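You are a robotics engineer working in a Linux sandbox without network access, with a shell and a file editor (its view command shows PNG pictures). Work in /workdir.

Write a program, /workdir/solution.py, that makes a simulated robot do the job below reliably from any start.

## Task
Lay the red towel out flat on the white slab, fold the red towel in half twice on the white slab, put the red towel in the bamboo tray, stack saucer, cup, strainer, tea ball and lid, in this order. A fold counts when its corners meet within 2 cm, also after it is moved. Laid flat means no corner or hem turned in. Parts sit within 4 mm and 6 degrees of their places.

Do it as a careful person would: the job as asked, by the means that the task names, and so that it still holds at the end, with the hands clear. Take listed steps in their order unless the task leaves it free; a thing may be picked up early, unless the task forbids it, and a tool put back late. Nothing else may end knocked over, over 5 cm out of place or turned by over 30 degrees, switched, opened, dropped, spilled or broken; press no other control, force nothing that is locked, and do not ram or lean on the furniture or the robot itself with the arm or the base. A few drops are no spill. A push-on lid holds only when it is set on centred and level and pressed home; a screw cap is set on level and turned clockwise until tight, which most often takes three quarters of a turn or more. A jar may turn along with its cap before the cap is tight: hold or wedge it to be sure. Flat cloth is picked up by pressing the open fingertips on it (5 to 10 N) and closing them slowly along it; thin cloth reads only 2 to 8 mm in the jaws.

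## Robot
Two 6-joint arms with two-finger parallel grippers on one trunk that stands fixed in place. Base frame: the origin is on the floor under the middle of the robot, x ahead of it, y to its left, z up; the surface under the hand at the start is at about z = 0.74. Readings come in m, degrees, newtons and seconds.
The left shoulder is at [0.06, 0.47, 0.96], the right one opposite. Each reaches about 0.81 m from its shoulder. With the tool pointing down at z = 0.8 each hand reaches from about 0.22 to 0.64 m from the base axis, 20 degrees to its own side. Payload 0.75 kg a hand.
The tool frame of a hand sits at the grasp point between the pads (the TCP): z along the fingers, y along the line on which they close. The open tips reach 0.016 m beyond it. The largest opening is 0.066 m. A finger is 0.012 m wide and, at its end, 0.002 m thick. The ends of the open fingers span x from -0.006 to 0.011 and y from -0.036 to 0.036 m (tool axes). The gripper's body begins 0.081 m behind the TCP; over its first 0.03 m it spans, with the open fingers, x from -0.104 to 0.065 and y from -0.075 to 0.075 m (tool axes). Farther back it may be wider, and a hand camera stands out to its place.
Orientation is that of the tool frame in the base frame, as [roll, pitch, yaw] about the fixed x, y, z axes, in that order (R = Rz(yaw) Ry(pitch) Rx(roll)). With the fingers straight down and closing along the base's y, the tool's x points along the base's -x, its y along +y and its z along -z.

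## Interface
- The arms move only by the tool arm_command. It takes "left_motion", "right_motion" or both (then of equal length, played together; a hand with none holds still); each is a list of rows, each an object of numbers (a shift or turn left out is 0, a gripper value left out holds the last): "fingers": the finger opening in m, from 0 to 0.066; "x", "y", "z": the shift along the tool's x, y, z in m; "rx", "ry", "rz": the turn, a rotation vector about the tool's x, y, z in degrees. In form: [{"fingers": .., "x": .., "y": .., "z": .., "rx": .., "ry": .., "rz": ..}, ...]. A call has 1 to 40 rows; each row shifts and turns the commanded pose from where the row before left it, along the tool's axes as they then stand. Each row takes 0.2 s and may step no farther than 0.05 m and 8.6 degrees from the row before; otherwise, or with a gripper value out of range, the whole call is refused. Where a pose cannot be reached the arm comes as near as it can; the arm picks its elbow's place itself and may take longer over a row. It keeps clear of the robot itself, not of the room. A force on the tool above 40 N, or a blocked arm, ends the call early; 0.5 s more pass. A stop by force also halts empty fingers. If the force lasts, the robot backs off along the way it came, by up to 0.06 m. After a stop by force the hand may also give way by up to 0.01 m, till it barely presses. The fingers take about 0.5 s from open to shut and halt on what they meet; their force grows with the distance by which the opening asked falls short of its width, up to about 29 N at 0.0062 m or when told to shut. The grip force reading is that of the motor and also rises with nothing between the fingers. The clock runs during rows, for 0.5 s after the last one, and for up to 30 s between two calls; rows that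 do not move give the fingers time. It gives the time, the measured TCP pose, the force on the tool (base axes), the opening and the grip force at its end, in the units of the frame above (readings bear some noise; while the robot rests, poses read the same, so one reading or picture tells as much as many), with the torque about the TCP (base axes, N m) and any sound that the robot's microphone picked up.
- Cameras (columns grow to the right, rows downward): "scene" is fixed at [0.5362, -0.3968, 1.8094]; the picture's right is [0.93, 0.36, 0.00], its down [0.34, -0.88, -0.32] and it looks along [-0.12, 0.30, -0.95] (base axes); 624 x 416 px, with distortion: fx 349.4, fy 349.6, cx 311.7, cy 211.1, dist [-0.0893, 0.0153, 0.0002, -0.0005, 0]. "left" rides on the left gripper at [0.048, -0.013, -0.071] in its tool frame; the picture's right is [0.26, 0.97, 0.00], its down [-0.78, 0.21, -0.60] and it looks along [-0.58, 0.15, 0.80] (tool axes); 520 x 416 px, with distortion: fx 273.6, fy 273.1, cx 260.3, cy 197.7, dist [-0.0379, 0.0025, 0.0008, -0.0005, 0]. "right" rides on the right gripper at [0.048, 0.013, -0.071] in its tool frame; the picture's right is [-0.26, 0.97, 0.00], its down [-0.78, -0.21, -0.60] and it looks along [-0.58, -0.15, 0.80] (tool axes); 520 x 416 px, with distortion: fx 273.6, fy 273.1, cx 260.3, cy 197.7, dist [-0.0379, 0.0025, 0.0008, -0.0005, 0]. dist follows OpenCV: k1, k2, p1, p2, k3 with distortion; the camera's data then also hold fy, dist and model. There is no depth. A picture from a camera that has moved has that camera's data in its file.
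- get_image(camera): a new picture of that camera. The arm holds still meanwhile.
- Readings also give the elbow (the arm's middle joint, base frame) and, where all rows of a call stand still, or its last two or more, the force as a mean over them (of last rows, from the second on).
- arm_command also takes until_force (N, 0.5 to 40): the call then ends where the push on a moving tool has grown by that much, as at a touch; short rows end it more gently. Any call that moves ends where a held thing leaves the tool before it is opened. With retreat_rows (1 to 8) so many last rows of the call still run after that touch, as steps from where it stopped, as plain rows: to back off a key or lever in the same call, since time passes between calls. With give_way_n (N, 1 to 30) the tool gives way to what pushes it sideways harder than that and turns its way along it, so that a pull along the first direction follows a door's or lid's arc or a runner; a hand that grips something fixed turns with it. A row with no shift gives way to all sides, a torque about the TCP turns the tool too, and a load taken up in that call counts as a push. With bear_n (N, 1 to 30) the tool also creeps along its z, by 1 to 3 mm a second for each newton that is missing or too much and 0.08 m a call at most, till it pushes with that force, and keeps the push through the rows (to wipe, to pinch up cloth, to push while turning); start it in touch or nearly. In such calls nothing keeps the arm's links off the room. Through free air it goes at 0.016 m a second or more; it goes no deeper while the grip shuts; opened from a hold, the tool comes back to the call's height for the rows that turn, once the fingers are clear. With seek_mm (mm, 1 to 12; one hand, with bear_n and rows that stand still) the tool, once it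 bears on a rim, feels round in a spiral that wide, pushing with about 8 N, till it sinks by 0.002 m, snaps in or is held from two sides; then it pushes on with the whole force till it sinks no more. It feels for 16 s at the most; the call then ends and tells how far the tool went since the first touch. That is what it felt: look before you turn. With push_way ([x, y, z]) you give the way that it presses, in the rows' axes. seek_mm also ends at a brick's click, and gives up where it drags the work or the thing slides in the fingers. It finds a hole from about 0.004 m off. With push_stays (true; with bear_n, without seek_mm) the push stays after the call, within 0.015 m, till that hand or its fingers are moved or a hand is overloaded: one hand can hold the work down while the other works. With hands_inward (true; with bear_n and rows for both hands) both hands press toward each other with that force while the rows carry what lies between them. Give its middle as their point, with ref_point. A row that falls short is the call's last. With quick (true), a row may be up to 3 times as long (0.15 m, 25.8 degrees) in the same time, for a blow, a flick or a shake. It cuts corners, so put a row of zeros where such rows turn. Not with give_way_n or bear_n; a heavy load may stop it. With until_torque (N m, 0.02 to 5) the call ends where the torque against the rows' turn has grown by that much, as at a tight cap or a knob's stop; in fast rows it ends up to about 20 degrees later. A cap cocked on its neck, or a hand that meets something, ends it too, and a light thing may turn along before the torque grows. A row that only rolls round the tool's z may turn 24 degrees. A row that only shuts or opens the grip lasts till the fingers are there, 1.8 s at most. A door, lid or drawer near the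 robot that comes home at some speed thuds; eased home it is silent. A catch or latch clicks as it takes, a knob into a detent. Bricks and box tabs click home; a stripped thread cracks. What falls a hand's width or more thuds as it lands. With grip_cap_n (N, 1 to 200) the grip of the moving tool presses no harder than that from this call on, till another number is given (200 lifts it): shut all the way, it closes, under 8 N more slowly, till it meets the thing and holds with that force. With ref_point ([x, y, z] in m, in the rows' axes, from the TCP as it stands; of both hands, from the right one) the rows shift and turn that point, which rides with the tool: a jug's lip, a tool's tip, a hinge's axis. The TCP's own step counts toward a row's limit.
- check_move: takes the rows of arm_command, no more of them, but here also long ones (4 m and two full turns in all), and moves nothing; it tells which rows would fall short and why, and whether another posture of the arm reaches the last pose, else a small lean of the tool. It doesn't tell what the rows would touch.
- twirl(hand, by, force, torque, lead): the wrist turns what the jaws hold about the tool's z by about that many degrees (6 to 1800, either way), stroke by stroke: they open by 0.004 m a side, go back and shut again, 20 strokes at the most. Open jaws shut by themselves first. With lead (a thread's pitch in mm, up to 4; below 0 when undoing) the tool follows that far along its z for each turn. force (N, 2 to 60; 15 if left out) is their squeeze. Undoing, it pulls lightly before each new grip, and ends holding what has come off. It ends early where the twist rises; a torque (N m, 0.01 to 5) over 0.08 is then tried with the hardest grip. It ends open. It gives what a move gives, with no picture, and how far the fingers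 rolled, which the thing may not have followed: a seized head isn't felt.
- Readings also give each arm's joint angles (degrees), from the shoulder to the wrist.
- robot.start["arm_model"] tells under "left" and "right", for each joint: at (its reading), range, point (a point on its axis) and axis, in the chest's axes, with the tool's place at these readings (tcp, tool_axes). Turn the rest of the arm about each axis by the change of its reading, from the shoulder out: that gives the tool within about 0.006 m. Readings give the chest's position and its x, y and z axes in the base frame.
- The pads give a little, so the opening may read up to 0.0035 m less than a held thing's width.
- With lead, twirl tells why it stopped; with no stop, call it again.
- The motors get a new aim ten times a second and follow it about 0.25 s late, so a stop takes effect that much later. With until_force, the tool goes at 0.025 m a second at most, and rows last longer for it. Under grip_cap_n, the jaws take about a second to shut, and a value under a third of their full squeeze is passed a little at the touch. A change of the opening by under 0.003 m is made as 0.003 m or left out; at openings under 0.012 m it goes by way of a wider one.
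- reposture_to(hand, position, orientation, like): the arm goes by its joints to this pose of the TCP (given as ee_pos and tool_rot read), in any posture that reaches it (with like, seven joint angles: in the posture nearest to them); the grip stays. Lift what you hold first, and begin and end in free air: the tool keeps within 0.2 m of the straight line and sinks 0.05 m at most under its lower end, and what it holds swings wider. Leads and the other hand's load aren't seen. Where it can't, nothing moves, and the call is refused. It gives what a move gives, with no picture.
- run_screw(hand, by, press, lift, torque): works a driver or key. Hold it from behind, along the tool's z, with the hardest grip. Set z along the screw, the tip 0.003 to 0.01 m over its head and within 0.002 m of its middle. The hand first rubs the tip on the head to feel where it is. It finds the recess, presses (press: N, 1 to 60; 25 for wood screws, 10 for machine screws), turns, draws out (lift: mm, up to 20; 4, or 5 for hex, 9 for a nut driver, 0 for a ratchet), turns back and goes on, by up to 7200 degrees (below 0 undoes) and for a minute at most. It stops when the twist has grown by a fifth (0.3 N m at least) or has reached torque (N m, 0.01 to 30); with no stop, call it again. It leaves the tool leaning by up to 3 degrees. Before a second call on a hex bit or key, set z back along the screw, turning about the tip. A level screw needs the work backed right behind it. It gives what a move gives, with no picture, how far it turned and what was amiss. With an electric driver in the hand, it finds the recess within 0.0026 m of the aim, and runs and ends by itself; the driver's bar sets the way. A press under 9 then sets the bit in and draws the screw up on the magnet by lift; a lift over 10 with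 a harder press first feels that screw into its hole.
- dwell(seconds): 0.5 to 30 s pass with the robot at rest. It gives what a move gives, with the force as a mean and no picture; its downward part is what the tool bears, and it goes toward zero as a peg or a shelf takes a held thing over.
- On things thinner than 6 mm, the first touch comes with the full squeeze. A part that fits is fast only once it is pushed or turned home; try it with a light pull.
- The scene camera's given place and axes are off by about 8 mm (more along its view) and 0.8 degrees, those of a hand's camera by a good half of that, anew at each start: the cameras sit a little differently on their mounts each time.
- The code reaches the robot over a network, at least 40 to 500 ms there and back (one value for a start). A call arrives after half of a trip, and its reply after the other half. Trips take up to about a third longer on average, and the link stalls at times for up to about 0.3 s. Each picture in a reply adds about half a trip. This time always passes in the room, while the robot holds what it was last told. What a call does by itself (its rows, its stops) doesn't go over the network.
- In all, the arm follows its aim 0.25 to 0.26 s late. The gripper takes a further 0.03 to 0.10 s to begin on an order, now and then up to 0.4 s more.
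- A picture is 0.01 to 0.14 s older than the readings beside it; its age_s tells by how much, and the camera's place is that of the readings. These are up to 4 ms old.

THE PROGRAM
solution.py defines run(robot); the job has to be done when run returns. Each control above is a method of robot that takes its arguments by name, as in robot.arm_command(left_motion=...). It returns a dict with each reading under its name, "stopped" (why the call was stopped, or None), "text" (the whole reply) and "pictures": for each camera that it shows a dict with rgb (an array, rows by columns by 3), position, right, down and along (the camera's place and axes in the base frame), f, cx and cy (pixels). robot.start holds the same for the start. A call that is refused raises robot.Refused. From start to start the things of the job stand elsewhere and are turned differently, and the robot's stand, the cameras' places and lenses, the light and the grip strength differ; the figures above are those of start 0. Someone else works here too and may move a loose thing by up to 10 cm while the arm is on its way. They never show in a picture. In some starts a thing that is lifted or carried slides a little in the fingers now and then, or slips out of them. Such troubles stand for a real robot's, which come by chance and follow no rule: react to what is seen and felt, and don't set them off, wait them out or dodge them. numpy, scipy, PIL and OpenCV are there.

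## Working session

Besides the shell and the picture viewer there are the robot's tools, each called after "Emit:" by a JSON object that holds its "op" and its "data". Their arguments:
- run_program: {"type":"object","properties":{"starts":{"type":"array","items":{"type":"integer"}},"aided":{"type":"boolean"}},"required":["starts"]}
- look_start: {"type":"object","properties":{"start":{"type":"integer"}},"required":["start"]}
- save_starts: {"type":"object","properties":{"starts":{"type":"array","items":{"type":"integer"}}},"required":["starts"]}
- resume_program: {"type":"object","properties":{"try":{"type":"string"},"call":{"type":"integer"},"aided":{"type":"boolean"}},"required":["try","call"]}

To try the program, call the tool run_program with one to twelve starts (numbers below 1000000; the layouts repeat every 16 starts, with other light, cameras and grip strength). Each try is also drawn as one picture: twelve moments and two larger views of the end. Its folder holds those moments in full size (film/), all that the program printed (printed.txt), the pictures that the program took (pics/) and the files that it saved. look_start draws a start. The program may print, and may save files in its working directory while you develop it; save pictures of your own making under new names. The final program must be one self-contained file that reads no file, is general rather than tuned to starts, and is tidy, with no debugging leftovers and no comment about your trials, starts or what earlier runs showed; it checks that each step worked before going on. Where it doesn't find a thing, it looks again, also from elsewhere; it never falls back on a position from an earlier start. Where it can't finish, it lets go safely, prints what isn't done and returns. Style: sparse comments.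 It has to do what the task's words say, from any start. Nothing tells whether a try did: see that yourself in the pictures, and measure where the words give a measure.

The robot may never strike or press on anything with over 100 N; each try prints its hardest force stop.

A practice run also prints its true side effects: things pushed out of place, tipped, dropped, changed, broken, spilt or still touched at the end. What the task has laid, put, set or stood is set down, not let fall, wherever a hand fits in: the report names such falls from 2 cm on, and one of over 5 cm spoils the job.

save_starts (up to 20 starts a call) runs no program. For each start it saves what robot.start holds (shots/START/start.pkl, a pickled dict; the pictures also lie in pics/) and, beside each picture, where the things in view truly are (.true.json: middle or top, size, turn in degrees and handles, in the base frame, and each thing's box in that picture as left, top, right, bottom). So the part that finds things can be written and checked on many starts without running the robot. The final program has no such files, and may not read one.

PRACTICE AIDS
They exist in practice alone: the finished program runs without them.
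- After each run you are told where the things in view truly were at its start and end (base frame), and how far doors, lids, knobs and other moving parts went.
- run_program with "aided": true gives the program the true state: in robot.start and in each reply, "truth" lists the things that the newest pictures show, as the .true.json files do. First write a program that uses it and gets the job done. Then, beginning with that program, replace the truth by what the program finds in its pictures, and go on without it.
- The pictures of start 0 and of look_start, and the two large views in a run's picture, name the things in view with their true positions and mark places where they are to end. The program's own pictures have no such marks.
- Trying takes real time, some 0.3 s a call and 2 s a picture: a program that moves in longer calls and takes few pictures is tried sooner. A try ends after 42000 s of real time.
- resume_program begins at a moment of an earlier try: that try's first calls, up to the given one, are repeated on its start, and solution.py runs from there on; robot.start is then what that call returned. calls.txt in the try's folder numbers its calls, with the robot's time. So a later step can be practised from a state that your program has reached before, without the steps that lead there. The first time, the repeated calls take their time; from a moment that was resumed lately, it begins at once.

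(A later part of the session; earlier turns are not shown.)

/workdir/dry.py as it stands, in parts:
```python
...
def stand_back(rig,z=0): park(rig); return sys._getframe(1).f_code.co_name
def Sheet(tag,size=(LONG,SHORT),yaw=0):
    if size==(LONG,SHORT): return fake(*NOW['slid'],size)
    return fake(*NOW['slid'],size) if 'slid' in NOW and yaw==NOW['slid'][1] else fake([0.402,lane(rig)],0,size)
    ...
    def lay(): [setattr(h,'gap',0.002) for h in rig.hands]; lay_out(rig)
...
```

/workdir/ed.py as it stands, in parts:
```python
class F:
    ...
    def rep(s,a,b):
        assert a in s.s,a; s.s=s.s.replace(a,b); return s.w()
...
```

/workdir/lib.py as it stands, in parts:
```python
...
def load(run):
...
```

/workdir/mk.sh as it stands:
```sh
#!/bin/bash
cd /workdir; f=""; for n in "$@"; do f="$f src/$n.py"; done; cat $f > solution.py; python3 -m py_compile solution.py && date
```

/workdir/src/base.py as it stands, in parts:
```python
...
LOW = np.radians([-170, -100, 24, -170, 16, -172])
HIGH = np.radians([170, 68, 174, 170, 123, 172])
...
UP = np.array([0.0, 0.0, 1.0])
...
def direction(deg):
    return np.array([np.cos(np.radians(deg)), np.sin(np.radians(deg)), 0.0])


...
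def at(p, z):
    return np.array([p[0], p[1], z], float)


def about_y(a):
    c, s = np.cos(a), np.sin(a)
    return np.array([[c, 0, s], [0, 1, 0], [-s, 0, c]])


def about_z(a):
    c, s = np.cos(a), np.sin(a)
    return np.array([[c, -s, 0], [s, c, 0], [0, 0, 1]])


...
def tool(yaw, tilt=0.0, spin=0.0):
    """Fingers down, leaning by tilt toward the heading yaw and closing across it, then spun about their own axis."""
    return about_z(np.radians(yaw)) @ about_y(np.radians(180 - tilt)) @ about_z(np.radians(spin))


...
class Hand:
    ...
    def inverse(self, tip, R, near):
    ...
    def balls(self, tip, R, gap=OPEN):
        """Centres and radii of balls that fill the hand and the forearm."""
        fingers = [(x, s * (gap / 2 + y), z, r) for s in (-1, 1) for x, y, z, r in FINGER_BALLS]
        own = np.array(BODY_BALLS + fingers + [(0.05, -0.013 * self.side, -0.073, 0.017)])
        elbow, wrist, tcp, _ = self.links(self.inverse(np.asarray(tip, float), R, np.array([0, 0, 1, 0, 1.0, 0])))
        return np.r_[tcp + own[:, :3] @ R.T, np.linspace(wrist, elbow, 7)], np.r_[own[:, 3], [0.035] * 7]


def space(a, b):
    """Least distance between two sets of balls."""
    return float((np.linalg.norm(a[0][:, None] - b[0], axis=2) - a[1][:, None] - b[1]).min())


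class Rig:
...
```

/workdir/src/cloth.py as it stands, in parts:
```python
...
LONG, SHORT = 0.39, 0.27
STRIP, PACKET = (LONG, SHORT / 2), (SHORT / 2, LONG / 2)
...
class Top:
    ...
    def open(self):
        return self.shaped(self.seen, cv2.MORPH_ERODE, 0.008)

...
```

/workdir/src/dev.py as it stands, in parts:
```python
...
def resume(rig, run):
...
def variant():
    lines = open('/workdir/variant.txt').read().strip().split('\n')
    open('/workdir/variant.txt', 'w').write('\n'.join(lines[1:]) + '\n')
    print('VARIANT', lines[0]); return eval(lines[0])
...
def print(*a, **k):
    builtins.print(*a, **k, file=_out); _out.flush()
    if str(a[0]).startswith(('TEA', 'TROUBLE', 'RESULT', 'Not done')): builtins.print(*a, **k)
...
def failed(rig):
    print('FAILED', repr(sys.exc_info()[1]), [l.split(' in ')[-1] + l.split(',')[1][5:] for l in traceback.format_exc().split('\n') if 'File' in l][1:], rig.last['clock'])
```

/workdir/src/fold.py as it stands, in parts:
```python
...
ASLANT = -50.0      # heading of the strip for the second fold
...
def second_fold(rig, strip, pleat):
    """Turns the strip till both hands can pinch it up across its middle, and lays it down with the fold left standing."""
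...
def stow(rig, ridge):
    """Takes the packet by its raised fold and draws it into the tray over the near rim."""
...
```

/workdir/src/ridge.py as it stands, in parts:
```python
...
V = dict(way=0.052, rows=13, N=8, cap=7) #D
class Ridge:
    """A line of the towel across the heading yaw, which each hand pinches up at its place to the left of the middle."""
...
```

```bash
cd /workdir && cat p3.sh; cat d3.py; cat hs.py; for r in 165 166; do bash p3.sh $r; done 2>&1 | cut -c1-200 | head -70; ls runs | tail -20
```

```text
for f in runs/$1_start*/mine.txt; do awk -v f=${f:5:11} '/^spun/{s=1; printf "%s pairs %s %s |", f,$4,$5} s&&/down (left|right)/{sub(/ +down /,""); printf " %s", $0} s&&/shut \[/{sub(/ +shut /,""); printf " "$0} s&&/^pinched/{print " => " $(NF-1), $NF; s=0}' $f; done | sed 's/  */ /g; s/np.float64//g; s/tilt/t/g; s/left/L/; s/right/R/'
import sys,glob,re,numpy as np
rows={}
for pat in sys.argv[1:]:
  for f in sorted(glob.glob(f'runs/{pat}_start*/mine.txt')):
    ev=[]
    for l in open(f):
        m=re.match(r'(\w+) t=\d+ pairs.* all (\d+) (\[\[.*?\]\])(.*)',l)
        if m: ev.append((m[1],int(m[2]),np.array(eval(m[3])),m[4]))
    idx=[i for i,e in enumerate(ev) if e[0]=='spun']+[len(ev)]
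    for a,b in zip(idx,idx[1:]):
        E=ev[a:b]; E=E[:next((i for i,e in enumerate(E) if e[0]=='flat'),len(E))]
        if not any(e[0].startswith('laid') for e in E): continue
        c=E[0][2]; front=[i for i in range(4) if c[i,0]>0]
        fl=[e for e in ev[:a] if e[0]=='flat']
        if fl: top=[i for i in range(4) if fl[-1][2][i,0]<0]
        else: top=[0,1] if c[0,2]+c[1,2]>c[2,2]+c[3,2] else [2,3]
        o=[next(i for i in range(4) if (i in top)==t and (i in front)==fr) for t,fr in ((1,1),(0,1),(0,0),(1,0))]
        n=0
        for e in E:
            tag=e[0]
            if tag=='FOLD': n+=1; tag+=str(n)
            p=e[2][o]
            rows.setdefault(tag,[]).append((f[5:8]+'s'+f[14:-9],p,e[1],e[3]))
import os
for tag,R in rows.items():
    if os.environ.get('T') and tag not in os.environ['T'].split(','): continue
    P=np.array([r[1] for r in R],float)
    print('==',tag,'x',P[:,:,0].mean(0).round(),'y',P[:,:,1].mean(0).round(),'z',P[:,:,2].mean(0).round(),'all',[r[2] for r in R])
    if os.environ.get('T'):
        for r in R: print('  ',r[0],' '.join(''.join('%5d'%v for v in r[1][:,k])+' |' for k in range(3)),r[2],r[3][:90])
import pickle,sys,os,cv2,glob
from mont import mont
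R=[];cam=sys.argv[1]
for pat in sys.argv[2:]:
  for r in sorted(glob.glob(f'runs/{pat}*/log.pkl')):
    D=pickle.load(open(r,'rb'))
    for i,d in enumerate(D['pics']):
        if d['tag']==os.environ.get('T','half shut') and d['cam']==cam:
            fin=next(q for q in D['pics'][max(i-3,0):] if q['tag']=='pinched' and q['clock']>=d['clock']-2.5)['gap'][cam]
            x0=175 if cam=='left' else 155
            im=cv2.imdecode(d['pic']['rgb'],1)[::-1,::-1,::-1][185:345,x0:x0+190]
            R.append((fin,r[5:8]+r[14:-8].join('s ')+'%.1f'%(fin*1e3),cv2.resize(im,None,fx=1.6,fy=1.6,interpolation=cv2.INTER_CUBIC)))
R.sort(key=lambda r:r[0]); mont([r[2] for r in R],'v/m.png',5,1,labels=[r[1] for r in R])
165_start44 pairs 393 395 | L [-2.4 0.5 4.1] t 34 R [-0.7 -0.7 1.6] t 34 [(0.006, 7.3), (0.0045, 6.3)] => 0.0045 0.0039
165_start45 pairs 393 396 | L [-1.6 2. 6.5] t 35 R [-0.9 -1.6 1.8] t 31 [(0.0046, 6.8), (0.004, 2.7)] => 0.0039 0.003
165_start46 pairs 390 380 | L [-0.2 0.5 3.6] t 34 R [ 0.3 -0.3 0.8] t 34 [(0.0022, 33.4), (0.0046, 32.1)] => 0.0022 0.0046
165_start47 pairs 396 394 | L [ 0.7 -0.3 0.6] t 34 R [-0. -0.6 6.3] t 31 [(0.0038, 23.0), (0.0041, 3.9)] => 0.0038 0.0035
165_start48 pairs 391 392 | L [-1.2 -0.9 0.1] t 34 R [-2.5 1.4 5.9] t 34 [(0.0022, 20.7), (0.0022, 21.1)] => 0.0022 0.0022
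165_start48 pairs 391 386 | L [-1.6 -1. 0.1] t 34 R [-0.1 -0.1 4. ] t 34 [(0.0061, 2.2), (0.0029, 20.8)] => 0.004 0.0029
165_start49 pairs 395 392 | L [0.3 0.6 0.9] t 34 R [-3.9 0.9 6.8] t 34 [(0.004, 24.7), (0.0038, 7.0)] => 0.004 0.0036
165_start50 pairs 391 396 | L [0.2 0.4 3.5] t 34 R [-4.4 0.2 3. ] t 34 [(0.004, 33.1), (0.005, 33.2)] => 0.004 0.005
165_start50 pairs 386 394 | L [1.5 5.7 9.4] t 35 R [-1. 1.3 2.7] t 34 [(0.0046, 7.6), (0.0036, 4.5)] => 0.0036 0.0023
165_start51 pairs 394 396 | L [-0.1 -0.5 0.1] t 34 R [-0.4 -0.3 0.9] t 34 [(0.0059, 4.4), (0.0036, 9.7)] => 0.0045 0.0032
165_start52 pairs 391 393 | L [0.1 2.1 5.3] t 35 R [-0.5 -0.7 1.8] t 34 [(0.0018, 32.8), (0.0021, 33.4)] => 0.0018 0.0021
165_start52 pairs 394 393 | L [-0.2 0.2 0.6] t 34 R [-1.1 -0.7 3.4] t 34 [(0.006, 5.1), (0.0029, 32.9)] => 0.0036 0.0029
165_start54 pairs 390 397 | L [-0.4 0.5 3.4] t 34 R [-3.1 0.1 8.1] t 29 [(0.0041, 25.3), (0.0066, 10.7)] => 0.0041 0.0057
165_start55 pairs 389 395 | L [1.2 4. 2.8] t 35 R [-3.1 0.2 7.1] t 34 [(0.0018, 23.4), (0.0044, 2.4)] => 0.0018 0.0034
166_start56 pairs 382 371 | L [-1.7 2.6 6.6] t 35 R [-3.8 -0.8 5. ] t 27 [(0.0022, 33.4), (0.0026, 32.3)] => 0.0022 0.0026
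166_start57 pairs 389 394 | L [-0.9 2.2 2.4] t 35 R [-3.1 0. 4.7] t 34 [(0.005, 6.0), (0.0022, 32.9)] => 0.0036 0.0022
166_start58 pairs 396 389 | L [-1. 2.9 7.9] t 35 R [ 1.2 -0.3 1.7] t 34 [(0.0019, 23.9), (0.0038, 23.9)] => 0.0019 0.0038
166_start59 pairs 394 391 | L [-0.1 -0. 6.3] t 34 R [-0.8 0.3 2.7] t 34 [(0.0022, 32.3), (0.0036, 32.0)] => 0.0022 0.0036
166_start60 pairs 394 393 | L [1.5 3.5 4.6] t 35 R [-1.4 -2. 1.7] t 34 [(0.0037, 29.5), (0.0066, 13.5)] => 0.0037 0.0066
166_start60 pairs 389 389 | L [-0.2 1.3 8.9] t 35 R [0.2 0.5 1.2] t 34 [(0.0022, 29.5), (0.0022, 30.2)] => 0.0022 0.0022
166_start61 pairs 393 389 | L [-0.5 4. 8.8] t 35 R [ 0.4 -1.3 1.9] t 32 [(0.0034, 33.4), (0.0027, 33.0)] => 0.0034 0.0027
166_start62 pairs 396 392 | L [ 0.1 4.4 11.2] t 35 R [-0.5 0.3 3.9] t 34 [(0.0043, 21.3), (0.0043, 3.4)] => 0.0043 0.0035
166_start63 pairs 394 389 | L [-0.1 1.8 2.8] t 34 R [-1.2 -0.1 1.6] t 31 [(0.0018, 27.6), (0.0041, 2.6)] => 0.0018 0.0032
166_start64 pairs 392 396 | L [ 2.6 -1.6 3.2] t 34 R [ 0.3 -0.3 2.4] t 34 [(0.0059, 4.7), (0.0022, 32.8)] => 0.0039 0.0022
166_start65 pairs 395 394 | L [0.5 0. 1.3] t 34 R [-1.3 0.3 1.6] t 34 [(0.0021, 33.4), (0.0021, 32.9)] => 0.0021 0.0021
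166_start65 pairs 395 396 | L [ 0.9 -0.5 1. ] t 34 R [-0.2 -0.4 3.9] t 34 [(0.0038, 33.2), (0.0032, 32.8)] => 0.0038 0.0032
166_start71 pairs 392 386 | L [1. 2.9 9.3] t 35 R [-1.3 -0.1 2.2] t 34 [(0.0045, 8.5), (0.0022, 32.8)] => 0.0035 0.0022
165_start50
165_start51
165_start52
165_start53
165_start54
165_start55
166_start56
166_start57
166_start58
166_start59
166_start60
166_start61
166_start62
166_start63
166_start64
166_start65
166_start66
166_start71
167_start0
168_start65
```

```bash
cd /workdir && T=hang,laid,freed,FOLD1,FOLD2 python3 d3.py 158 161 165 166 | cut -c1-150 | sed 's/hands \[[^]]*\] \[[^]]*\]//'
```

```text
== hang x [-275. -283. -290. -300.] y [31. 31. 70. 80.] z [56. 44. 47. 67.] all [33, 37, 22, 44, 52, 38, 37, 34, 69, 456, 68, 18, 42, 26, 454, 21, 86,
   158s14  -198 -207 -210 -229 |    66   65   64   78 |    32   25   27   34 | 33   0.004 0.0026
   158s15  -196 -199 -214 -229 |    62   67   51   54 |    31   19   21   35 | 37   0.002 0.0029
   158s17  -201 -208 -209 -213 |    54   59   52   69 |    22   20   18   32 | 22   0.0042 0.0044
   158s18  -196 -201 -225 -235 |    59   60   60   64 |    18   21   26   37 | 44   0.0038 0.0032
   158s20  -182 -198 -222 -233 |    59   52   53   54 |    22   20   21   29 | 52   0.0036 0.004
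   158s22  -186 -214 -210 -222 |    64   56   52   55 |    19   17   15   26 | 38   0.0034 0.003
   161s33  -290 -299 -292 -314 |    67   83   51   78 |    43   61   45   59 | 37   0.0039 0.0032
   161s34  -280 -300 -299 -303 |    56   60   54   69 |    37   38   45   57 | 34   0.0031 0.0031
   161s36  -279 -280 -294 -325 |    23   31   62   74 |    51   48   43   57 | 69   0.0038 0.0034
   161s36  -323 -318 -329 -348 |  -187 -208  176  183 |   289   49   55  281 | 456   0.0023 0.0023
   161s36  -297 -307 -315 -289 |    60   61   56   95 |    42   38   44   93 | 68   0.0034 0.003
   161s38  -289 -290 -296 -306 |    69   67   66   69 |    44   42   48   51 | 18   0.0037 0.003
   161s40  -289 -286 -294 -310 |    36   42   38   71 |    49   46   52   59 | 42   0.0034 0.0031
   161s41  -301 -312 -312 -321 |    66   61   60   61 |    44   45   43   60 | 26   0.0033 0.003
   161s41  -345 -343 -321 -346 |  -197 -202  183  178 |   299   61   51  285 | 454   0.0023 0.002
   161s42  -295 -295 -299 -306 |    63   61   58   69 |    45   40   41   56 | 21   0.0033 0.0041
   161s43  -294 -293 -314 -316 |    22    5   55   79 |    39   23   46   62 | 86   0.0035 0.0024
   165s44  -283 -293 -301 -321 |    68   66   58   60 |    39   38   40   52 | 41   0.0045 0.0036
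   165s45  -300 -311 -321 -322 |    59   48   45   57 |    38   32   38   46 | 26   0.0037 0.003
   165s46  -298 -300 -299 -310 |    51   52   41   62 |    36   33   43   50 | 25   0.0022 0.0043
   165s47  -281 -298 -310 -320 |    68   67   68   78 |    45   35   45   55 | 42   0.0038 0.0035
   165s48  -290 -297 -299 -322 |    69   66   68   78 |    45   39   46   65 | 38   0.004 0.0025
   165s49  -304 -317 -317 -317 |    69   68   63   68 |    44   43   41   54 | 17   0.0038 0.0036
   165s50  -287 -293 -316 -326 |    38   33   33   31 |    26   27   28   39 | 42   0.0036 0.005
   165s50  -328 -338 -352 -336 |  -192 -188  201  190 |    50  264  277   51 | 455   0.0023 0.0023
   165s51  -284 -307 -308 -327 |    71   83   82   94 |    54   48   56   71 | 52   0.0037 0.0031
   165s52  -293 -297 -313 -335 |    62   66   67   75 |    38   38   45   57 | 48   0.0036 0.0026
   165s54  -292 -293 -297 -311 |    46   51   48   59 |    35   31   33   47 | 27   0.0039 0.0051
   165s55  -295 -313 -319 -317 |    58   66   55   65 |    43   36   44   57 | 27   0.0018 0.0031
== laid x [-166. -178. -181. -174.] y [69. 62. 66. 73.] z [2. 2. 5. 7.] all [24, 41, 12, 14, 11, 17, 50, 12, 86, 62, 17, 55, 17, 12, 92, 18, 22, 23, 2
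   158s14  -169 -185 -193 -191 |    59   53   54   59 |     1    1    1    5 | 24   0.0041 0.0028
   158s15  -150 -180 -181 -173 |    86   68   59   58 |     5    1    6   13 | 41   0.0019 0.0027
   158s17  -174 -180 -187 -179 |    77   73   75   81 |     1    1    2    1 | 12   0.0042 0.0046
   158s18  -168 -169 -170 -163 |    74   71   72   71 |     1    2   14   14 | 14   0.0041 0.0032
   158s20  -168 -176 -177 -174 |    84   76   82   79 |     1    1    3   10 | 11   0.0036 0.004
   158s22  -177 -183 -189 -179 |    73   69   62   65 |     1    7    6    7 | 17   0.0036 0.0032
   161s33  -167 -157 -194 -182 |    72   78   45   66 |     1    3    1    1 | 50   0.004 0.003
   161s34  -176 -181 -182 -172 |    71   72   66   73 |     1    3    4    3 | 12   0.0035 0.0035
   161s36  -136 -150 -181 -180 |     2   -5   74   75 |     1    1    1   12 | 86   0.0034 0.0034
   161s36  -165 -174 -181 -138 |    72   67   57  100 |     1    1   12    1 | 62   0.0034 0.003
   161s38  -166 -172 -179 -181 |    73   67   66   65 |     3    3    5    6 | 17   0.004 0.003
   161s40  -158 -175 -162 -162 |    38   33   38   86 |     1    1    1    1 | 55   0.0034 0.0031
   161s41  -174 -184 -189 -181 |    78   71   72   74 |     1    5    7    7 | 17   0.004 0.003
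   161s42  -164 -174 -175 -168 |    70   63   67   70 |     1    2    4    6 | 12   0.0033 0.0041
   161s43  -174 -202 -180 -162 |    47   14   70   97 |     1    1    1    7 | 92   0.0037 0.0024
   165s44  -170 -174 -176 -176 |    86   82   79   73 |     1    2    9   11 | 18   0.0042 0.0036
   165s45  -175 -189 -189 -185 |    76   64   62   69 |     1    5    9    9 | 22   0.0037 0.0034
   165s46  -170 -178 -168 -177 |    55   51   48   68 |     1    2    4    4 | 23   0.0022 0.004
   165s47  -162 -185 -185 -182 |    76   68   69   70 |     1    1    3    4 | 24   0.0041 0.0032
   165s48  -157 -173 -173 -163 |    77   70   77   79 |     1    1    3    7 | 17   0.0043 0.0022
   165s49  -170 -177 -182 -181 |    74   72   72   69 |     2    4    4    6 | 13   0.004 0.0034
   165s50  -176 -180 -181 -173 |    75   71   72   70 |     1    1   11   13 | 14   0.004 0.005
   165s51  -168 -186 -187 -179 |    73   66   68   70 |     2    1    2   12 | 19   0.0041 0.0031
   165s52  -156 -181 -181 -176 |    84   71   71   80 |     1    1    7   11 | 29   0.0042 0.0026
   165s54  -166 -185 -189 -184 |    71   64   69   70 |     3    1    1    6 | 23   0.0039 0.005
   165s55  -161 -184 -182 -173 |    81   72   61   67 |     4    9   13    9 | 30   0.0018 0.0034
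== freed x [-156. -171. -175. -165.] y [80. 69. 73. 86.] z [2. 2. 5. 6.] all [27, 44, 18, 15, 17, 54, 22, 87, 59, 20, 61, 16, 17, 101, 26, 22, 24, 30,
   158s14  -166 -182 -185 -167 |    79   76   81   99 |     1    2    1    3 | 27   0.0504 0.0505
   158s15  -139 -170 -175 -168 |    97   81   72   71 |     6    1    5   12 | 44   0.0498 0.0503
   158s17  -140 -148 -157 -151 |   122  120  124  127 |     1    1    2    2 | 18   0.0504 0.0497
   158s18  -180 -183 -186 -175 |    63   60   62   65 |     1    2   14   13 | 15   0.0502 0.0497
   158s20  -156 -166 -169 -168 |    91   83   89   85 |     1    1    2   10 | 17   0.0502 0.0504
   161s33  -141 -134 -181 -165 |   108  111   85  103 |     1    3    1    1 | 54   0.0495 0.0498
   161s34  -176 -182 -182 -166 |    70   71   65   80 |     1    3    4    1 | 22   0.0503 0.0499
   161s36  -126 -140 -167 -166 |    18   12   94   95 |     1    1    1   12 | 87   0.0505 0.0498
   161s36  -154 -165 -174 -129 |    99   97   87  122 |     1    1   13    1 | 59   0.0502 0.0498
   161s38  -150 -159 -167 -169 |   102   97   99   98 |     3    3    4    5 | 20   0.05 0.0505
   161s40  -148 -166 -147 -147 |    44   41   50   99 |     1    1    1    1 | 61   0.0501 0.0496
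   161s41  -184 -192 -197 -182 |    60   52   53   56 |     1    5    7    7 | 16   0.0498 0.0502
   161s42  -145 -160 -162 -156 |    98   93   96   98 |     1    2    3    6 | 17   0.05 0.0496
   161s43  -164 -198 -167 -137 |    68   39   91  120 |     1    1    1    7 | 101   0.0499 0.0504
   165s44  -145 -161 -164 -166 |    92   90   86   80 |     1    1    9   11 | 26   0.0498 0.0501
   165s45  -173 -186 -188 -173 |    81   69   67   79 |     1    6   10    7 | 22   0.0496 0.0498
   165s46  -163 -171 -162 -172 |    60   58   53   75 |     1    2    4    4 | 24   0.0498 0.0505
   165s47  -145 -171 -172 -173 |    82   77   77   76 |     1    1    3    4 | 30   0.0502 0.05
   165s48  -144 -160 -161 -152 |    92   87   94   94 |     1    1    3    7 | 18   0.0497 0.05
   165s49  -152 -162 -172 -171 |    89   88   88   84 |     2    4    3    5 | 20   0.0496 0.0504
   165s50  -159 -166 -169 -163 |    81   77   78   74 |     1    1   11   13 | 15   0.0502 0.0498
   165s51  -147 -168 -170 -168 |    82   76   78   77 |     1    1    2   11 | 24   0.0499 0.0497
   165s52  -140 -167 -168 -165 |    96   85   85   91 |     1    1    7   11 | 31   0.0504 0.0504
   165s54  -156 -174 -177 -174 |    73   67   73   72 |     2    1    1    6 | 22   0.0498 0.0497
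   165s55  -140 -165 -166 -156 |   106  101   88   93 |     5    8   13    9 | 32   0.0504 0.0494
   166s61  -174 -197 -219 -173 |    64  -58  -45   60 |     3    6    1    5 | 124   0.05 0.0496
   166s62  -180 -189 -196 -179 |    60   54   47   56 |     1    7    7    6 | 21   0.0495 0.0499
   166s65  -174 -205 -210 -178 |    74   25   27   72 |     1    1    2    2 | 59   0.0497 0.05
== FOLD1 x [ -80.  -95. -101.  -90.] y [66. 53. 56. 70.] z [2. 2. 5. 6.] all [27, 44, 18, 15, 17, 54, 22, 87, 59, 20, 61, 16, 17, 101, 26, 22, 24, 30,
   158s14   -85 -101 -104  -88 |    58   52   57   77 |     1    2    1    3 | 27 
   158s15   -70  -99 -103  -96 |    80   62   52   52 |     6    1    5   12 | 44 
   158s17   -84  -91 -101  -96 |    67   62   62   67 |     1    1    2    2 | 18 
   158s18   -93  -96  -99  -87 |    67   63   65   68 |     1    2   14   13 | 15 
   158s20   -82  -91  -94  -93 |    72   63   68   64 |     1    1    2   10 | 17 
   161s33   -75  -68 -107  -96 |    73   77   40   62 |     1    3    1    1 | 54 
   161s34   -95 -101 -101  -86 |    60   60   54   70 |     1    3    4    1 | 22 
   161s36   -58  -69 -115 -114 |     4   -5   69   70 |     1    1    1   12 | 87 
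   161s36   -90 -101 -107  -73 |    55   51   38   84 |     1    1   13    1 | 59 
   161s38   -83  -90  -99 -100 |    72   65   65   64 |     3    3    4    5 | 20 
   161s40   -77  -95  -78  -84 |    39   34   46   93 |     1    1    1    1 | 61 
   161s41   -89  -98 -102  -87 |    72   64   65   68 |     1    5    7    7 | 16 
   161s42   -81  -95  -97  -92 |    69   60   64   66 |     1    2    3    6 | 17 
   161s43   -89 -116  -97  -75 |    44    8   65  100 |     1    1    1    7 | 101 
   165s44   -76  -91  -94  -95 |    74   69   64   58 |     1    1    9   11 | 26 
   165s45   -88 -101 -102  -88 |    72   60   57   70 |     1    6   10    7 | 22 
   165s46   -82  -90  -81  -91 |    60   57   52   74 |     1    2    4    4 | 24 
   165s47   -72  -98  -98 -100 |    72   64   63   62 |     1    1    3    4 | 30 
   165s48   -79  -94  -96  -88 |    67   59   66   68 |     1    1    3    7 | 18 
   165s49   -80  -89 -100  -97 |    69   67   65   61 |     2    4    3    5 | 20 
   165s50   -86  -93  -96  -90 |    72   67   68   64 |     1    1   11   13 | 15 
   165s51   -75  -96  -98  -96 |    70   63   65   64 |     1    1    2   11 | 24 
   165s52   -73  -98  -99  -97 |    74   59   60   66 |     1    1    7   11 | 31 
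   165s54   -76  -94  -98  -95 |    66   60   65   65 |     2    1    1    6 | 22 
   165s55   -75  -98  -98  -89 |    78   70   57   63 |     5    8   13    9 | 32 
   166s61   -70 -111 -131  -70 |    91  -27  -11   86 |     3    6    1    5 | 124 
   166s62   -89  -97 -106  -87 |    71   66   60   68 |     1    7    7    6 | 21 
   166s65   -79 -111 -116  -83 |    77   29   31   76 |     1    1    2    2 | 59 
== FOLD2 x [-90. -98. -98. -93.] y [68. 64. 64. 67.] z [ 7. 10. 14. 16.] all [17, 15, 11, 10, 17, 20, 23, 9, 17, 11, 13, 17, 21, 14, 30, 23]
   158s17   -94  -96 -101  -96 |    65   65   65   69 |     7    8   10   23 | 17 
   158s18   -95  -98  -98  -88 |    67   64   66   66 |     7    8   20   19 | 15 
   158s20   -89  -94  -95  -92 |    70   64   69   66 |     7    7    9   17 | 11 
   161s42   -89  -97  -99  -94 |    68   62   66   67 |     7    8   10   12 | 10 
   165s44   -80  -89  -92  -88 |    74   72   67   64 |     7    7   14   18 | 17 
   165s45   -89 -103 -100  -88 |    73   62   59   70 |     7   13   16   12 | 20 
   165s46   -93  -94  -82  -94 |    59   58   55   74 |     7    9   10   12 | 23 
   165s47   -94 -100 -100 -100 |    67   67   67   65 |     7   10   12   13 | 9 
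   165s48   -85 -100 -101  -92 |    66   59   66   68 |     7    7    9   13 | 17 
   165s49   -90  -95 -101  -98 |    66   65   64   61 |     7   10   10   12 | 11 
   165s50   -81  -85  -86  -81 |    70   66   67   65 |     7    7   17   19 | 13 
   165s51   -84  -99 -100  -95 |    68   64   65   65 |     7    8   10   19 | 17 
   165s52   -83 -100 -100  -96 |    75   64   65   70 |     7    7   12   16 | 21 
   165s54   -95  -97  -97  -94 |    63   63   69   68 |    10   17   23   23 | 14 
   165s55   -85 -103 -103  -83 |    75   68   54   67 |     8   15   19   14 | 30 
   166s62  -110 -114 -120 -111 |    70   64   59   64 |     7   20   24   18 | 23 
```

```bash
cd /workdir && cat dry.py | head -70; cat lib.py | head -30; cat ed.py; cat fz.py
```

```text
import pickle,sys,traceback,types
SRC=list('' if l.endswith('#D') and not l.startswith('V =') else l for n in 'base cam calib cloth towel ridge flat tray fold'.split() for l in open(f'src/{n}.py').read().split('\n')); exec('\n'.join(SRC))
start=pickle.load(open('shots/0/start.pkl','rb'))
W={}; NOW={}
def send(self,tracks,free=True,gain=1,**o):
    st=[f for f in traceback.extract_stack() if f.name not in('send','go','draw','<module>','lead','settle','move_jaws','<lambda>')]
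    key=NOW['case']+' '+'/'.join(f.name for f in st[-2:])+' '+SRC[st[-1].lineno-1].strip()[:44]*(st[-1].filename=='<string>') if st else ''; w=W.setdefault(key,[1,99,1,1,0])
    for steps in zip(*tracks.values()):
        if o.get('quick'): print(st[-2].name[:4],'%.0f'%max(np.degrees(np.abs(q-h.q).max()) for h,(q,g) in zip(tracks,steps)),end=' ')
        for h,(q,g) in zip(tracks,steps):
            h.q=h.aim=h.order=h.slack=q
            if g is not None: h.gap=max(g,0.003)
        B=[h.balls(*h.pose,h.gap) for h in self.hands]
        w[0]=min(w[0],space(*B)); w[1]=min([w[1]]+[np.degrees(min((h.q-LOW).min(),(HIGH-h.q).min())) for h in tracks])
        for c,r in B:
            w[2]=min(w[2],(np.hypot(np.maximum(c[:,0]-0.185,0),np.maximum(c[:,2]-0.833,0))-r).min()); w[3]=min(w[3],(c[:,2]-r)[np.r_[:14,22]].min()-0.74)
        w[4]=max([w[4]]+[np.degrees(np.arccos(min(-h.pose[1][2,2],1))) for h in tracks])
    return True
squeeze=lambda *a:None; Rig.send=send; Hand.pushing=lambda s,q,f:q
Rig.fingers=lambda s,hs,o,**k:[setattr(h,'gap',o) for h in hs]
Rig.look=lambda *a:None
def fake(c,yaw,size=(LONG,SHORT),waist=(0,0)):
    k=np.array([at(c,0.74)+a*size[1]/2*direction(yaw)+b*size[0]/2*direction(yaw+90) for a,b in((1,1),(-1,1),(-1,-1),(1,-1))])
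    return types.SimpleNamespace(corners=k,middle=k.mean(0),depth=size[1]-waist[0],yaw=yaw,share=1,lack=np.zeros(4),waist=waist,lines=[((a+b)/2,unit(b-a)) for a,b in zip(k,np.roll(k,-1,0))])
see_corner=lambda rig,h,guess,*a:guess
def see_end(rig,c,ends,r): NOW['end']=edge_between(*ends); return ends
see_edge=lambda *a:0.0
hang_length=(lambda f:lambda rig,h:(rig.go({other(rig,h): carry(other(rig,h), [0.36, 0.4 * -h.side, rig.table + 0.24], 35, 100 * h.side)}),NOW['len'])[1])(0)
_slide=slide
def slide(rig,a,b,s): NOW['slid']=b; _slide(rig,a,b,s)
def stand_back(rig,z=0): park(rig); return sys._getframe(1).f_code.co_name
def Sheet(tag,size=(LONG,SHORT),yaw=0):
    if size==(LONG,SHORT): return fake(*NOW['slid'],size)
    return fake(*NOW['slid'],size) if 'slid' in NOW and yaw==NOW['slid'][1] else fake([0.402,lane(rig)],0,size)
with_towel=lambda t:t
def folded(rig,top,size,yaw,*z): park(rig); return Sheet('',size,yaw)
Top=lambda *a:types.SimpleNamespace(outlines=lambda:[])
find_corners=lambda t:[]
end_of=lambda rig,top,way:(NOW['guess'],-way)
_te=take_end
def take_end(rig,h,g,w): NOW['guess']=g; _te(rig,h,g,w)
find_tray=lambda rig:(rig.go({rig.right: (*carry(rig.right, aside(rig)[0] + [-0.08, 0, 0.33], 0, 0), OPEN)}),aside(rig))[1]
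for sx,sy,b in ((0.448,-0.02,0.24),(0.448,0.03,0.145),(0.448,0.08,0.2),(0.498,-0.07,0.23),(0.498,0.08,0.24)):
    rig=Rig(types.SimpleNamespace(start=start)); rig.slab=np.array([sx,sy,0.74]); rig.border=sy+b; NOW['case']=''; park(rig); W.clear(); print('==',sx,sy,b)
    c=np.array([near_hem(rig)+0.135,lane(rig),0.74]); s=fake(c,0); L,R=rig.hands
    def held(h): pinch(rig,{h:straddling(rig,h,c-[0.1,0,0],direction(0))}); return h
    def diag(h,l): NOW['len']=l; NOW['guess']=c-[0.05,0,0]; take_diagonal(rig,held(h))
    def lay(): [setattr(h,'gap',0.002) for h in rig.hands]; lay_out(rig)
    cases={'fold':lambda:stow(rig,second_fold(rig,first_fold(rig,s.corners)[0],0.002)),'turn':lambda:(NOW.update(slid=(c+[0.02,0,0],5)),turn_over(rig,s)),'unfold':lambda:turn_over(rig,turn_strip(rig,fake([near_hem(rig)+0.145,-0.074],-50,STRIP),at([near_hem(rig) + 0.15, lane(rig)], rig.table), 0.0),0.004),'ironfar':lambda:iron(rig,fake(c+[0.02,0,0],8).corners,(0,3)),'skew':lambda:(close_corners(rig,s.corners),unskew(rig,s.corners,0.006),close_corners(rig,s.corners),unskew(rig,s.corners,-0.006))}
    if sys.argv[1:]:
        cases={**{'hem%d%s'%(k,'L'*(w>0)):lambda k=k,w=w:sweep_out(rig,fake(c,0,waist=(w,0)),k,0.002) for k in range(7) for w in (0,0.04)},'close':lambda:close_corners(rig,s.corners),'iron':lambda:iron(rig,s.corners,(1,2)),
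          'square':lambda:square_up(rig,fake(c,20)),'diagL':lambda:diag(L,0.44),'diagR':lambda:diag(R,0.33),'lay':lay,
          **{'pull%d'%a:lambda a=a:pull(rig,fake(c-0.04*direction(a),0),0.04*direction(a)) for a in range(0,360,45)}}
    for NOW['case'],f in cases.items():
        try: f()
        except (Trouble,Slip): print(NOW['case'],traceback.format_exc()[-300:])
        rig.go({h:(at(h.tip,max(h.tip[2],0.88)),None,OPEN) for h in rig.hands}); park(rig)
    for k,w in W.items():
        if w[0]<0.012 or w[1]<0.3 or w[2]<0.012 or w[3]<0.02 or w[4]>66: print('  %-75s apart %.0f joint %.1f stand %.0f low %.0f tilt %.0f'%(k,w[0]*1e3,w[1],w[2]*1e3,w[3]*1e3,w[4]))
import pickle,json,time,sys
exec(''.join(open(f'src/{n}.py').read() for n in 'base cam calib cloth towel ridge flat tray parts'.split()))
np.set_printoptions(precision=4, suppress=True, linewidth=200)
from mont import mont
def load(run):
    D=pickle.load(open(f'runs/{run}/log.pkl','rb')); S=D['state']
    for d in D['pics']:
        if d['pic']['rgb'].ndim<3: d['pic']['rgb']=cv2.imdecode(d['pic']['rgb'],1)
        if 'p' in d:
            v=View(d['pic']); v.p,v.R=d['p'],d['R']; v.white=S['white'][d['cam']]; v.clear=np.ones(v.rgb.shape[:2],np.uint8); v.hand=d['cam']!='scene'
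            if d['cam']!='scene': v.clear[S['hands'][d['cam']][3]]=0
            d['v']=v
    s0=np.array(next(t for t in D['start0']['truth'] if t['name']=='white slab')['top'])
    D['mine']=lambda p:(np.array(p)-s0)@about_z(S['slab_yaw']).T+S['slab']
    D['T']={t['name']:t for d in D['pics'][::-1] for t in d['truth'] or []}
    return D
class F:
    def __init__(s,n): s.n=n if '.' in n else f'/workdir/src/{n}.py'; s.s=open(s.n).read()
    def cut(s,a,b,new=''):
        i=s.s.index(a); j=s.s.index(b,i) if b else len(s.s); s.s=s.s[:i]+new+s.s[j:]; return s.w()
    def rep(s,a,b):
        assert a in s.s,a; s.s=s.s.replace(a,b); return s.w()
    def w(s): open(s.n,'w').write(s.s); return s
import pickle,sys,os,cv2
from mont import mont
ims=[];lab=[]
y0,y1,x0,x1=eval(os.environ.get('B','190,416,230,520'))
for a in sys.argv[1:]:
    r,ks=a.split(':');D=pickle.load(open(f'runs/{r}/log.pkl','rb'))
    for i,d in enumerate(D['pics']):
        if (d['tag'] in ks.split(',') or str(i) in ks.split(',')) and d['cam'] in os.environ.get('CAM','right'):
            im=cv2.imdecode(d['pic']['rgb'],1)[::-1,::-1,::-1][y0:y1,x0:x1]
            S=float(os.environ.get('S',2))
            ims.append(cv2.resize(im,None,fx=S,fy=S,interpolation=cv2.INTER_CUBIC));lab.append('%s #%d %s'%(r[:3]+r[9:].join('s '),i,d['tag']))
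mont(ims,'v/m.png',int(os.environ.get('C',3)),1,labels=lab)
```

```bash
cd /workdir && cat > k2.py <<'EOF'
from lib import *
import types
start=pickle.load(open('shots/0/start.pkl','rb'))
rig=Rig(types.SimpleNamespace(start=start))
def path(end,yaw,rolls,lean,half,length=0.188):
    back, height = -0.125 - 0.9 * length, 0.012 + 1.12 * length
    pts=[(back,height,rolls[0]),(back + 0.12, height - 0.058, rolls[1]), (back + 0.215, 0.84 * length - 0.063, rolls[2])]
    pts+=list(np.linspace(pts[2], [0, 0.006, rolls[3]], 3)[1:])
    out=[];prev=None
    for a,hh,roll in pts:
        qs=[];B=[]
        for h in rig.hands:
            p=at(end,0.74)+a*direction(yaw)-h.side*half*direction(yaw+90)+hh*UP
            R=about_z(np.radians(yaw))@about_y(np.radians(roll))@tool(90*h.side,lean)
            q=h.inverse(p,R,np.array([0,0,1,0,1.,0])); qs.append(q); B.append(h.balls(p,R,0.004))
        m=[np.degrees(np.minimum(q-LOW,HIGH-q)) for q in qs]
        s=' '.join('%3.0f@%d'%(x.min(),x.argmin()+1) for x in m)
        if prev is not None: s+=' dq%3.0f,%3.0f'%tuple(np.degrees(np.abs(q-p).max()) for q,p in zip(qs,prev))
        prev=qs; out.append(s)
    low=min((c[:,2]-r)[np.r_[:14,22]].min()-0.74 for c,r in B); st=min((np.hypot(np.maximum(c[:,0]-0.185,0),np.maximum(c[:,2]-0.833,0))-r).min() for c,r in B)
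    print(end,yaw,rolls,lean,' | '.join(out),'sp %.0f low %.0f st %.0f'%(space(*B)*1e3,low*1e3,st*1e3))
if __name__=='__main__':
  path([0.33,-0.01],-175,(50,31,18,0),36,0.0465)
  for lean,half in((33,0.052),):
    for end,yaw in(([0.33,-0.01],-175),([0.37,0],-180),([0.33,-0.05],-160),([0.35,-0.05],-160),([0.33,-0.07],-150),([0.35,-0.07],-150),([0.35,-0.09],-145),([0.36,-0.08],-140),([0.37,-0.1],-130)):
        path(end,yaw,(48,31,26,30),lean,half)
EOF
python3 k2.py
```

```text
[0.33, -0.01] -175 (50, 31, 18, 0) 36  -2@5   6@5 |   1@5   8@5 dq 19, 25 |  -2@5   7@5 dq 22, 16 |   0@5   9@5 dq 19,  8 |   4@5  13@5 dq 15,  8 sp 43 low 33 st 58
[0.33, -0.01] -175 (48, 31, 26, 30) 33   2@5   9@5 |   3@5   9@5 dq 20, 26 | -10@5  -4@5 dq 17, 24 |  -9@5  -8@5 dq138,281 |   2@5  -7@4 dq 14, 43 sp 37 low 25 st 19
[0.37, 0] -180 (48, 31, 26, 30) 33  12@5  12@5 |  10@5  10@5 dq 29, 29 |  -4@5  -4@5 dq 21, 21 | -12@5 -12@5 dq 87, 87 |  -5@4  -5@4 dq302,302 sp 37 low 25 st 67
[0.33, -0.05] -160 (48, 31, 26, 30) 33   5@5  16@2 |   6@5  22@5 dq 14, 37 |   2@5  11@5 dq 34, 25 |   5@5   6@5 dq 28, 33 |  10@5   9@5 dq 16,323 sp 37 low 25 st 0
[0.35, -0.05] -160 (48, 31, 26, 30) 33   6@5   1@3 |   6@5  24@5 dq 13, 47 |   2@5  13@5 dq 33, 27 |   4@5   7@5 dq 30, 30 |   9@5   6@6 dq 18,323 sp 37 low 25 st 20
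[0.33, -0.07] -150 (48, 31, 26, 30) 33  14@5 -13@3 |  14@5  30@2 dq 15, 60 |  13@5  21@5 dq 22, 28 |  16@5  12@6 dq 14, 24 |  20@5   2@6 dq  9,330 sp 37 low 25 st -12
[0.35, -0.07] -150 (48, 31, 26, 30) 33  14@5 -13@3 |  14@5  26@2 dq 15, 53 |  12@5  23@5 dq 23, 30 |  15@5  16@6 dq 15, 22 |  18@5  -3@6 dq 10,332 sp 37 low 25 st 8
[0.35, -0.09] -145 (48, 31, 26, 30) 33  20@5 -13@3 |  20@5  25@2 dq 15, 52 |  19@5  28@5 dq 18, 31 |  22@5  14@6 dq 11, 20 |  18@2  -5@6 dq  8,335 sp 37 low 25 st 4
[0.36, -0.08] -140 (48, 31, 26, 30) 33  24@5 -13@3 |  23@5  18@2 dq 15, 38 |  22@5  30@2 dq 16, 36 |  25@5  17@6 dq  9, 18 |  17@2  -5@6 dq  9, 22 sp 37 low 25 st 11
[0.37, -0.1] -130 (48, 31, 26, 30) 33  35@5 -13@3 |  34@5   8@3 dq 14, 21 |  28@2  26@2 dq 12, 44 |  19@2  16@6 dq  9, 15 |   8@2  -2@6 dq 12, 17 sp 37 low 25 st 17
```

```bash
cd /workdir && python3 - <<'EOF'
from k2 import *
for lean,half in((31,0.052),):
    for end,yaw in(([0.35,-0.08],-165),([0.35,-0.08],-160),([0.345,-0.1],-160),([0.35,-0.12],-160),([0.345,-0.11],-155),([0.35,-0.13],-150),([0.36,-0.14],-140),([0.38,-0.15],-125)):
        path(end,yaw,(48,31,24,27),lean,half)
EOF
```

```text
[0.35, -0.08] -165 (48, 31, 24, 27) 31  12@5  20@5 |  12@5  19@5 dq 16, 31 |   5@5  10@5 dq 19, 23 |   2@5   4@5 dq 27, 31 |   4@5   5@5 dq 26,320 sp 26 low 30 st 29
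[0.35, -0.08] -160 (48, 31, 24, 27) 31  13@5  17@2 |  13@5  23@5 dq 13, 37 |   8@5  15@5 dq 20, 24 |   7@5   8@5 dq 22, 26 |   8@5  -1@6 dq 19,324 sp 26 low 30 st 22
[0.345, -0.1] -160 (48, 31, 24, 27) 31  15@5  21@2 |  16@5  23@5 dq 13, 33 |  10@5  15@5 dq 18, 23 |   9@5   8@5 dq 20, 27 |  10@5   3@6 dq 17,325 sp 26 low 30 st 17
[0.35, -0.12] -160 (48, 31, 24, 27) 31  19@5  23@2 |  19@5  24@5 dq 13, 32 |  13@5  16@5 dq 17, 23 |  11@5  10@5 dq 17, 26 |  12@5   4@6 dq 15,327 sp 26 low 30 st 22
[0.345, -0.11] -155 (48, 31, 24, 27) 31  19@5  18@2 |  19@5  27@5 dq 13, 36 |  15@5  19@5 dq 17, 24 |  15@5  13@5 dq 15, 23 |  16@5  -1@6 dq 12,330 sp 26 low 30 st 11
[0.35, -0.13] -150 (48, 31, 24, 27) 31  24@5  13@3 |  24@5  32@5 dq 14, 40 |  21@5  25@5 dq 14, 25 |  21@2  15@6 dq 11, 20 |  14@2  -5@6 dq  8,334 sp 26 low 30 st 11
[0.36, -0.14] -140 (48, 31, 24, 27) 31  33@5 -13@3 |  32@2  27@2 dq 15, 54 |  24@2  31@6 dq 11, 28 |  16@2  15@6 dq  8, 16 |   7@2  -5@6 dq  9, 20 sp 26 low 30 st 13
[0.38, -0.15] -125 (48, 31, 24, 27) 31  37@2 -13@3 |  29@2  14@2 dq 14, 30 |  16@2  27@2 dq 13, 35 |   4@2  15@6 dq 15, 13 | -15@2   1@6 dq 30, 14 sp 33 low 30 st 29
```

```bash
cd /workdir && python3 - <<'EOF'
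from ed import F
f=F('fold')
f.rep("ridge = Ridge(rig, strip.middle, strip.yaw - 90, {h: (0.024 - SHORT / 4) * h.side for h in rig.hands}, 34)",
      "ridge = Ridge(rig, strip.middle, strip.yaw - 90, {rig.left: V['li'] - SHORT / 4, rig.right: SHORT / 4 - V['ri']}, V['lean'])")
f.rep("ridge.tools = {h: tool(90 * h.side, 36) for h in rig.hands}","ridge.tools = {h: tool(90 * h.side, V['lean'] + 1) for h in rig.hands}")
f.rep("ridge.lay([0.33, min(-0.01, rig.border - 0.19)], -175.0, 0.188, (50, 31, 18, 0))","ridge.lay(V['end'], V['yaw'], 0.188, V['rolls'])")
f.rep("    if rig.last['clock'] < 430: raise Slip #D\n","")
F('ridge').rep("V = dict(way=0.052, rows=13, N=8, cap=7) #D","V = dict(way=0.052, rows=13, N=8, cap=7, li=0.015, ri=0.024, lean=31, end=[0.345, -0.07], yaw=-163.0, rolls=(48, 31, 24, 28)) #D")
EOF
cat > src/e64.py <<'EOF'

def job(rig):
    resume(rig, '166')
    strip = Sheet(stand_back(rig, 0.004), STRIP, ASLANT)
    V.update(variant())
    try:
        ridge = second_fold(rig, strip, 0.001)
        if V.get('stow'): stow(rig, ridge)
    except Slip: failed(rig)
EOF
python3 dry.py 2>&1 | cut -c1-170 | head -40; echo "{}" > variant.txt; ./mk.sh base cam calib cloth dev towel ridge flat tray fold e64
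```

```text
== 0.448 -0.02 0.24
firs 18 firs 18 seco 34 seco 23 turn 27 turn 21 turn 27 turn 21   fold second_fold/lay self.lead(np.linspace(swing[1], [0, 0.006, r           apart 25 joint -22.6 stand 2
  turn release/move if self.rig.go({h: [(*self.poses(*point[:3])              apart 110 joint 13.3 stand 10 low 42 tilt 36
  unfold release/move if self.rig.go({h: [(*self.poses(*point[:3])            apart 110 joint 13.3 stand 10 low 42 tilt 36
== 0.448 0.03 0.145
firs 19 firs 21 seco 34 seco 23 turn 29 turn 23 turn 13 turn 9 turn 24   fold second_fold/lay self.lead(np.linspace(swing[1], [0, 0.006, r           apart 25 joint -22.6 
  turn release/move if self.rig.go({h: [(*self.poses(*point[:3])              apart 117 joint 11.9 stand 9 low 42 tilt 36
  unfold release/move if self.rig.go({h: [(*self.poses(*point[:3])            apart 110 joint 11.9 stand 10 low 42 tilt 36
== 0.448 0.08 0.2
firs 17 firs 17 seco 34 seco 23 turn 24 turn 20 turn 24 turn 20   fold second_fold/lay self.lead(np.linspace(swing[1], [0, 0.006, r           apart 25 joint -22.6 stand 2
  turn release/move if self.rig.go({h: [(*self.poses(*point[:3])              apart 110 joint 14.5 stand 10 low 42 tilt 36
  unfold release/move if self.rig.go({h: [(*self.poses(*point[:3])            apart 110 joint 14.5 stand 10 low 42 tilt 36
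== 0.498 -0.07 0.23
firs 19 firs 23 seco 34 seco 23 turn 27 turn 21 turn 13 turn 10 turn 25   fold second_fold/lay self.lead(np.linspace(swing[1], [0, 0.006, r           apart 25 joint -22.6
  turn release/move if self.rig.go({h: [(*self.poses(*point[:3])              apart 156 joint 4.2 stand 10 low 35 tilt 40
  unfold release/move if self.rig.go({h: [(*self.poses(*point[:3])            apart 110 joint 11.4 stand 10 low 42 tilt 36
== 0.498 0.08 0.24
firs 17 firs 17 seco 34 seco 23 turn 24 turn 20 turn 24 turn 20   fold second_fold/lay self.lead(np.linspace(swing[1], [0, 0.006, r           apart 25 joint -22.6 stand 2
  turn release/move if self.rig.go({h: [(*self.poses(*point[:3])              apart 110 joint 14.5 stand 10 low 42 tilt 36
  unfold release/move if self.rig.go({h: [(*self.poses(*point[:3])            apart 110 joint 14.5 stand 10 low 42 tilt 36
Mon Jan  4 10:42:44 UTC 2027
```

```bash
cd /workdir && python3 - <<'EOF'
from k2 import *
print(start['arm_model']['right']['range'])
for end,yaw in(([0.345,-0.07],-163),([0.37,-0.07],-163),([0.39,-0.08],-163),([0.40,-0.08],-172),([0.40,-0.06],-150),([0.405,-0.1],-130)):
  for hh,roll in((0.03,15),(0.03,25),(0.01,15),(0.01,25)):
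    s=''
    for h in rig.hands:
        p=at(end,0.74)-hh*direction(yaw)-h.side*0.051*direction(yaw+90)+hh*UP
        R=about_z(np.radians(yaw))@about_y(np.radians(roll))@tool(90*h.side,31)
        s+=str(np.degrees(h.inverse(p,R,np.array([0,0,1,0,1.,0]))).round().astype(int))
    print(end,yaw,hh,roll,s)
EOF
```

```text
[[-175.0, 175.0], [-104.0, 70.0], [0.0, 0.0], [2.0, 178.0], [-175.0, 175.0], [-105.0, 126.0], [-175.0, 175.0]]
[0.345, -0.07] -163 0.03 15 [-61  39  95  26  14  -7][  38   32  109   62   27 -127]
[0.345, -0.07] -163 0.03 25 [-65  39  97  64  18 -42][  39   30  116   92   20 -161]
[0.345, -0.07] -163 0.01 15 [-63  41  96  37  12 -20][  39   33  114   72   25 -138]
[0.345, -0.07] -163 0.01 25 [-67  42  97  72  19 -52][  40   32  120  108   20 -177]
[0.37, -0.07] -163 0.03 15 [-58  40  91  18  15   3][  35   34  104   57   30 -124]
[0.37, -0.07] -163 0.03 25 [-62  41  93  58  17 -34][  37   32  112   84   21 -154]
[0.37, -0.07] -163 0.01 15 [-60  42  93  28  13  -8][  36   35  109   66   27 -133]
[0.37, -0.07] -163 0.01 25 [-64  43  94  67  18 -45][  38   34  116   98   21 -169]
[0.39, -0.08] -163 0.03 15 [-57  43  86  13  18  10][  33   36  101   55   32 -123]
[0.39, -0.08] -163 0.03 25 [-60  43  88  50  18 -24][  34   34  109   78   23 -151]
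[0.39, -0.08] -163 0.01 15 [-59  45  87  20  15   1][  34   36  106   63   29 -132]
[0.39, -0.08] -163 0.01 25 [-62  45  89  59  18 -35][  35   35  113   92   22 -164]
[0.4, -0.08] -172 0.03 15 [-53  45  81 -10  20  42][  34   34  105   58   26 -119]
[0.4, -0.08] -172 0.03 25 [-56  44  86  27  12   8][  36   32  112   90   17 -154]
[0.4, -0.08] -172 0.01 15 [-55  46  84  -8  16  38][  35   35  109   69   23 -130]
[0.4, -0.08] -172 0.01 25 [-58  46  88  43  10  -9][  37   34  116  108   17 -172]
[0.4, -0.06] -150 0.03 15 [-59  41  90  36  21 -25][  33   43   86   46   44 -123]
[0.4, -0.06] -150 0.03 25 [-62  43  89  58  27 -43][  33   40   95   61   34 -143]
[0.4, -0.06] -150 0.01 15 [-61  44  89  42  20 -34][  33   43   92   50   41 -129]
[0.4, -0.06] -150 0.01 25 [-65  45  89  61  27 -49][  33   40  100   68   32 -152]
[0.405, -0.1] -130 0.03 15 [-66  50  71  39  42 -48][  29   50   73   39   63 -135]
[0.405, -0.1] -130 0.03 25 [-69  54  65  46  52 -49][  28   46   82   50   54 -151]
[0.405, -0.1] -130 0.01 15 [-68  54  67  40  43 -50][  28   49   79   41   59 -140]
[0.405, -0.1] -130 0.01 25 [-71  59  60  46  53 -50][  27   46   88   52   51 -156]
```

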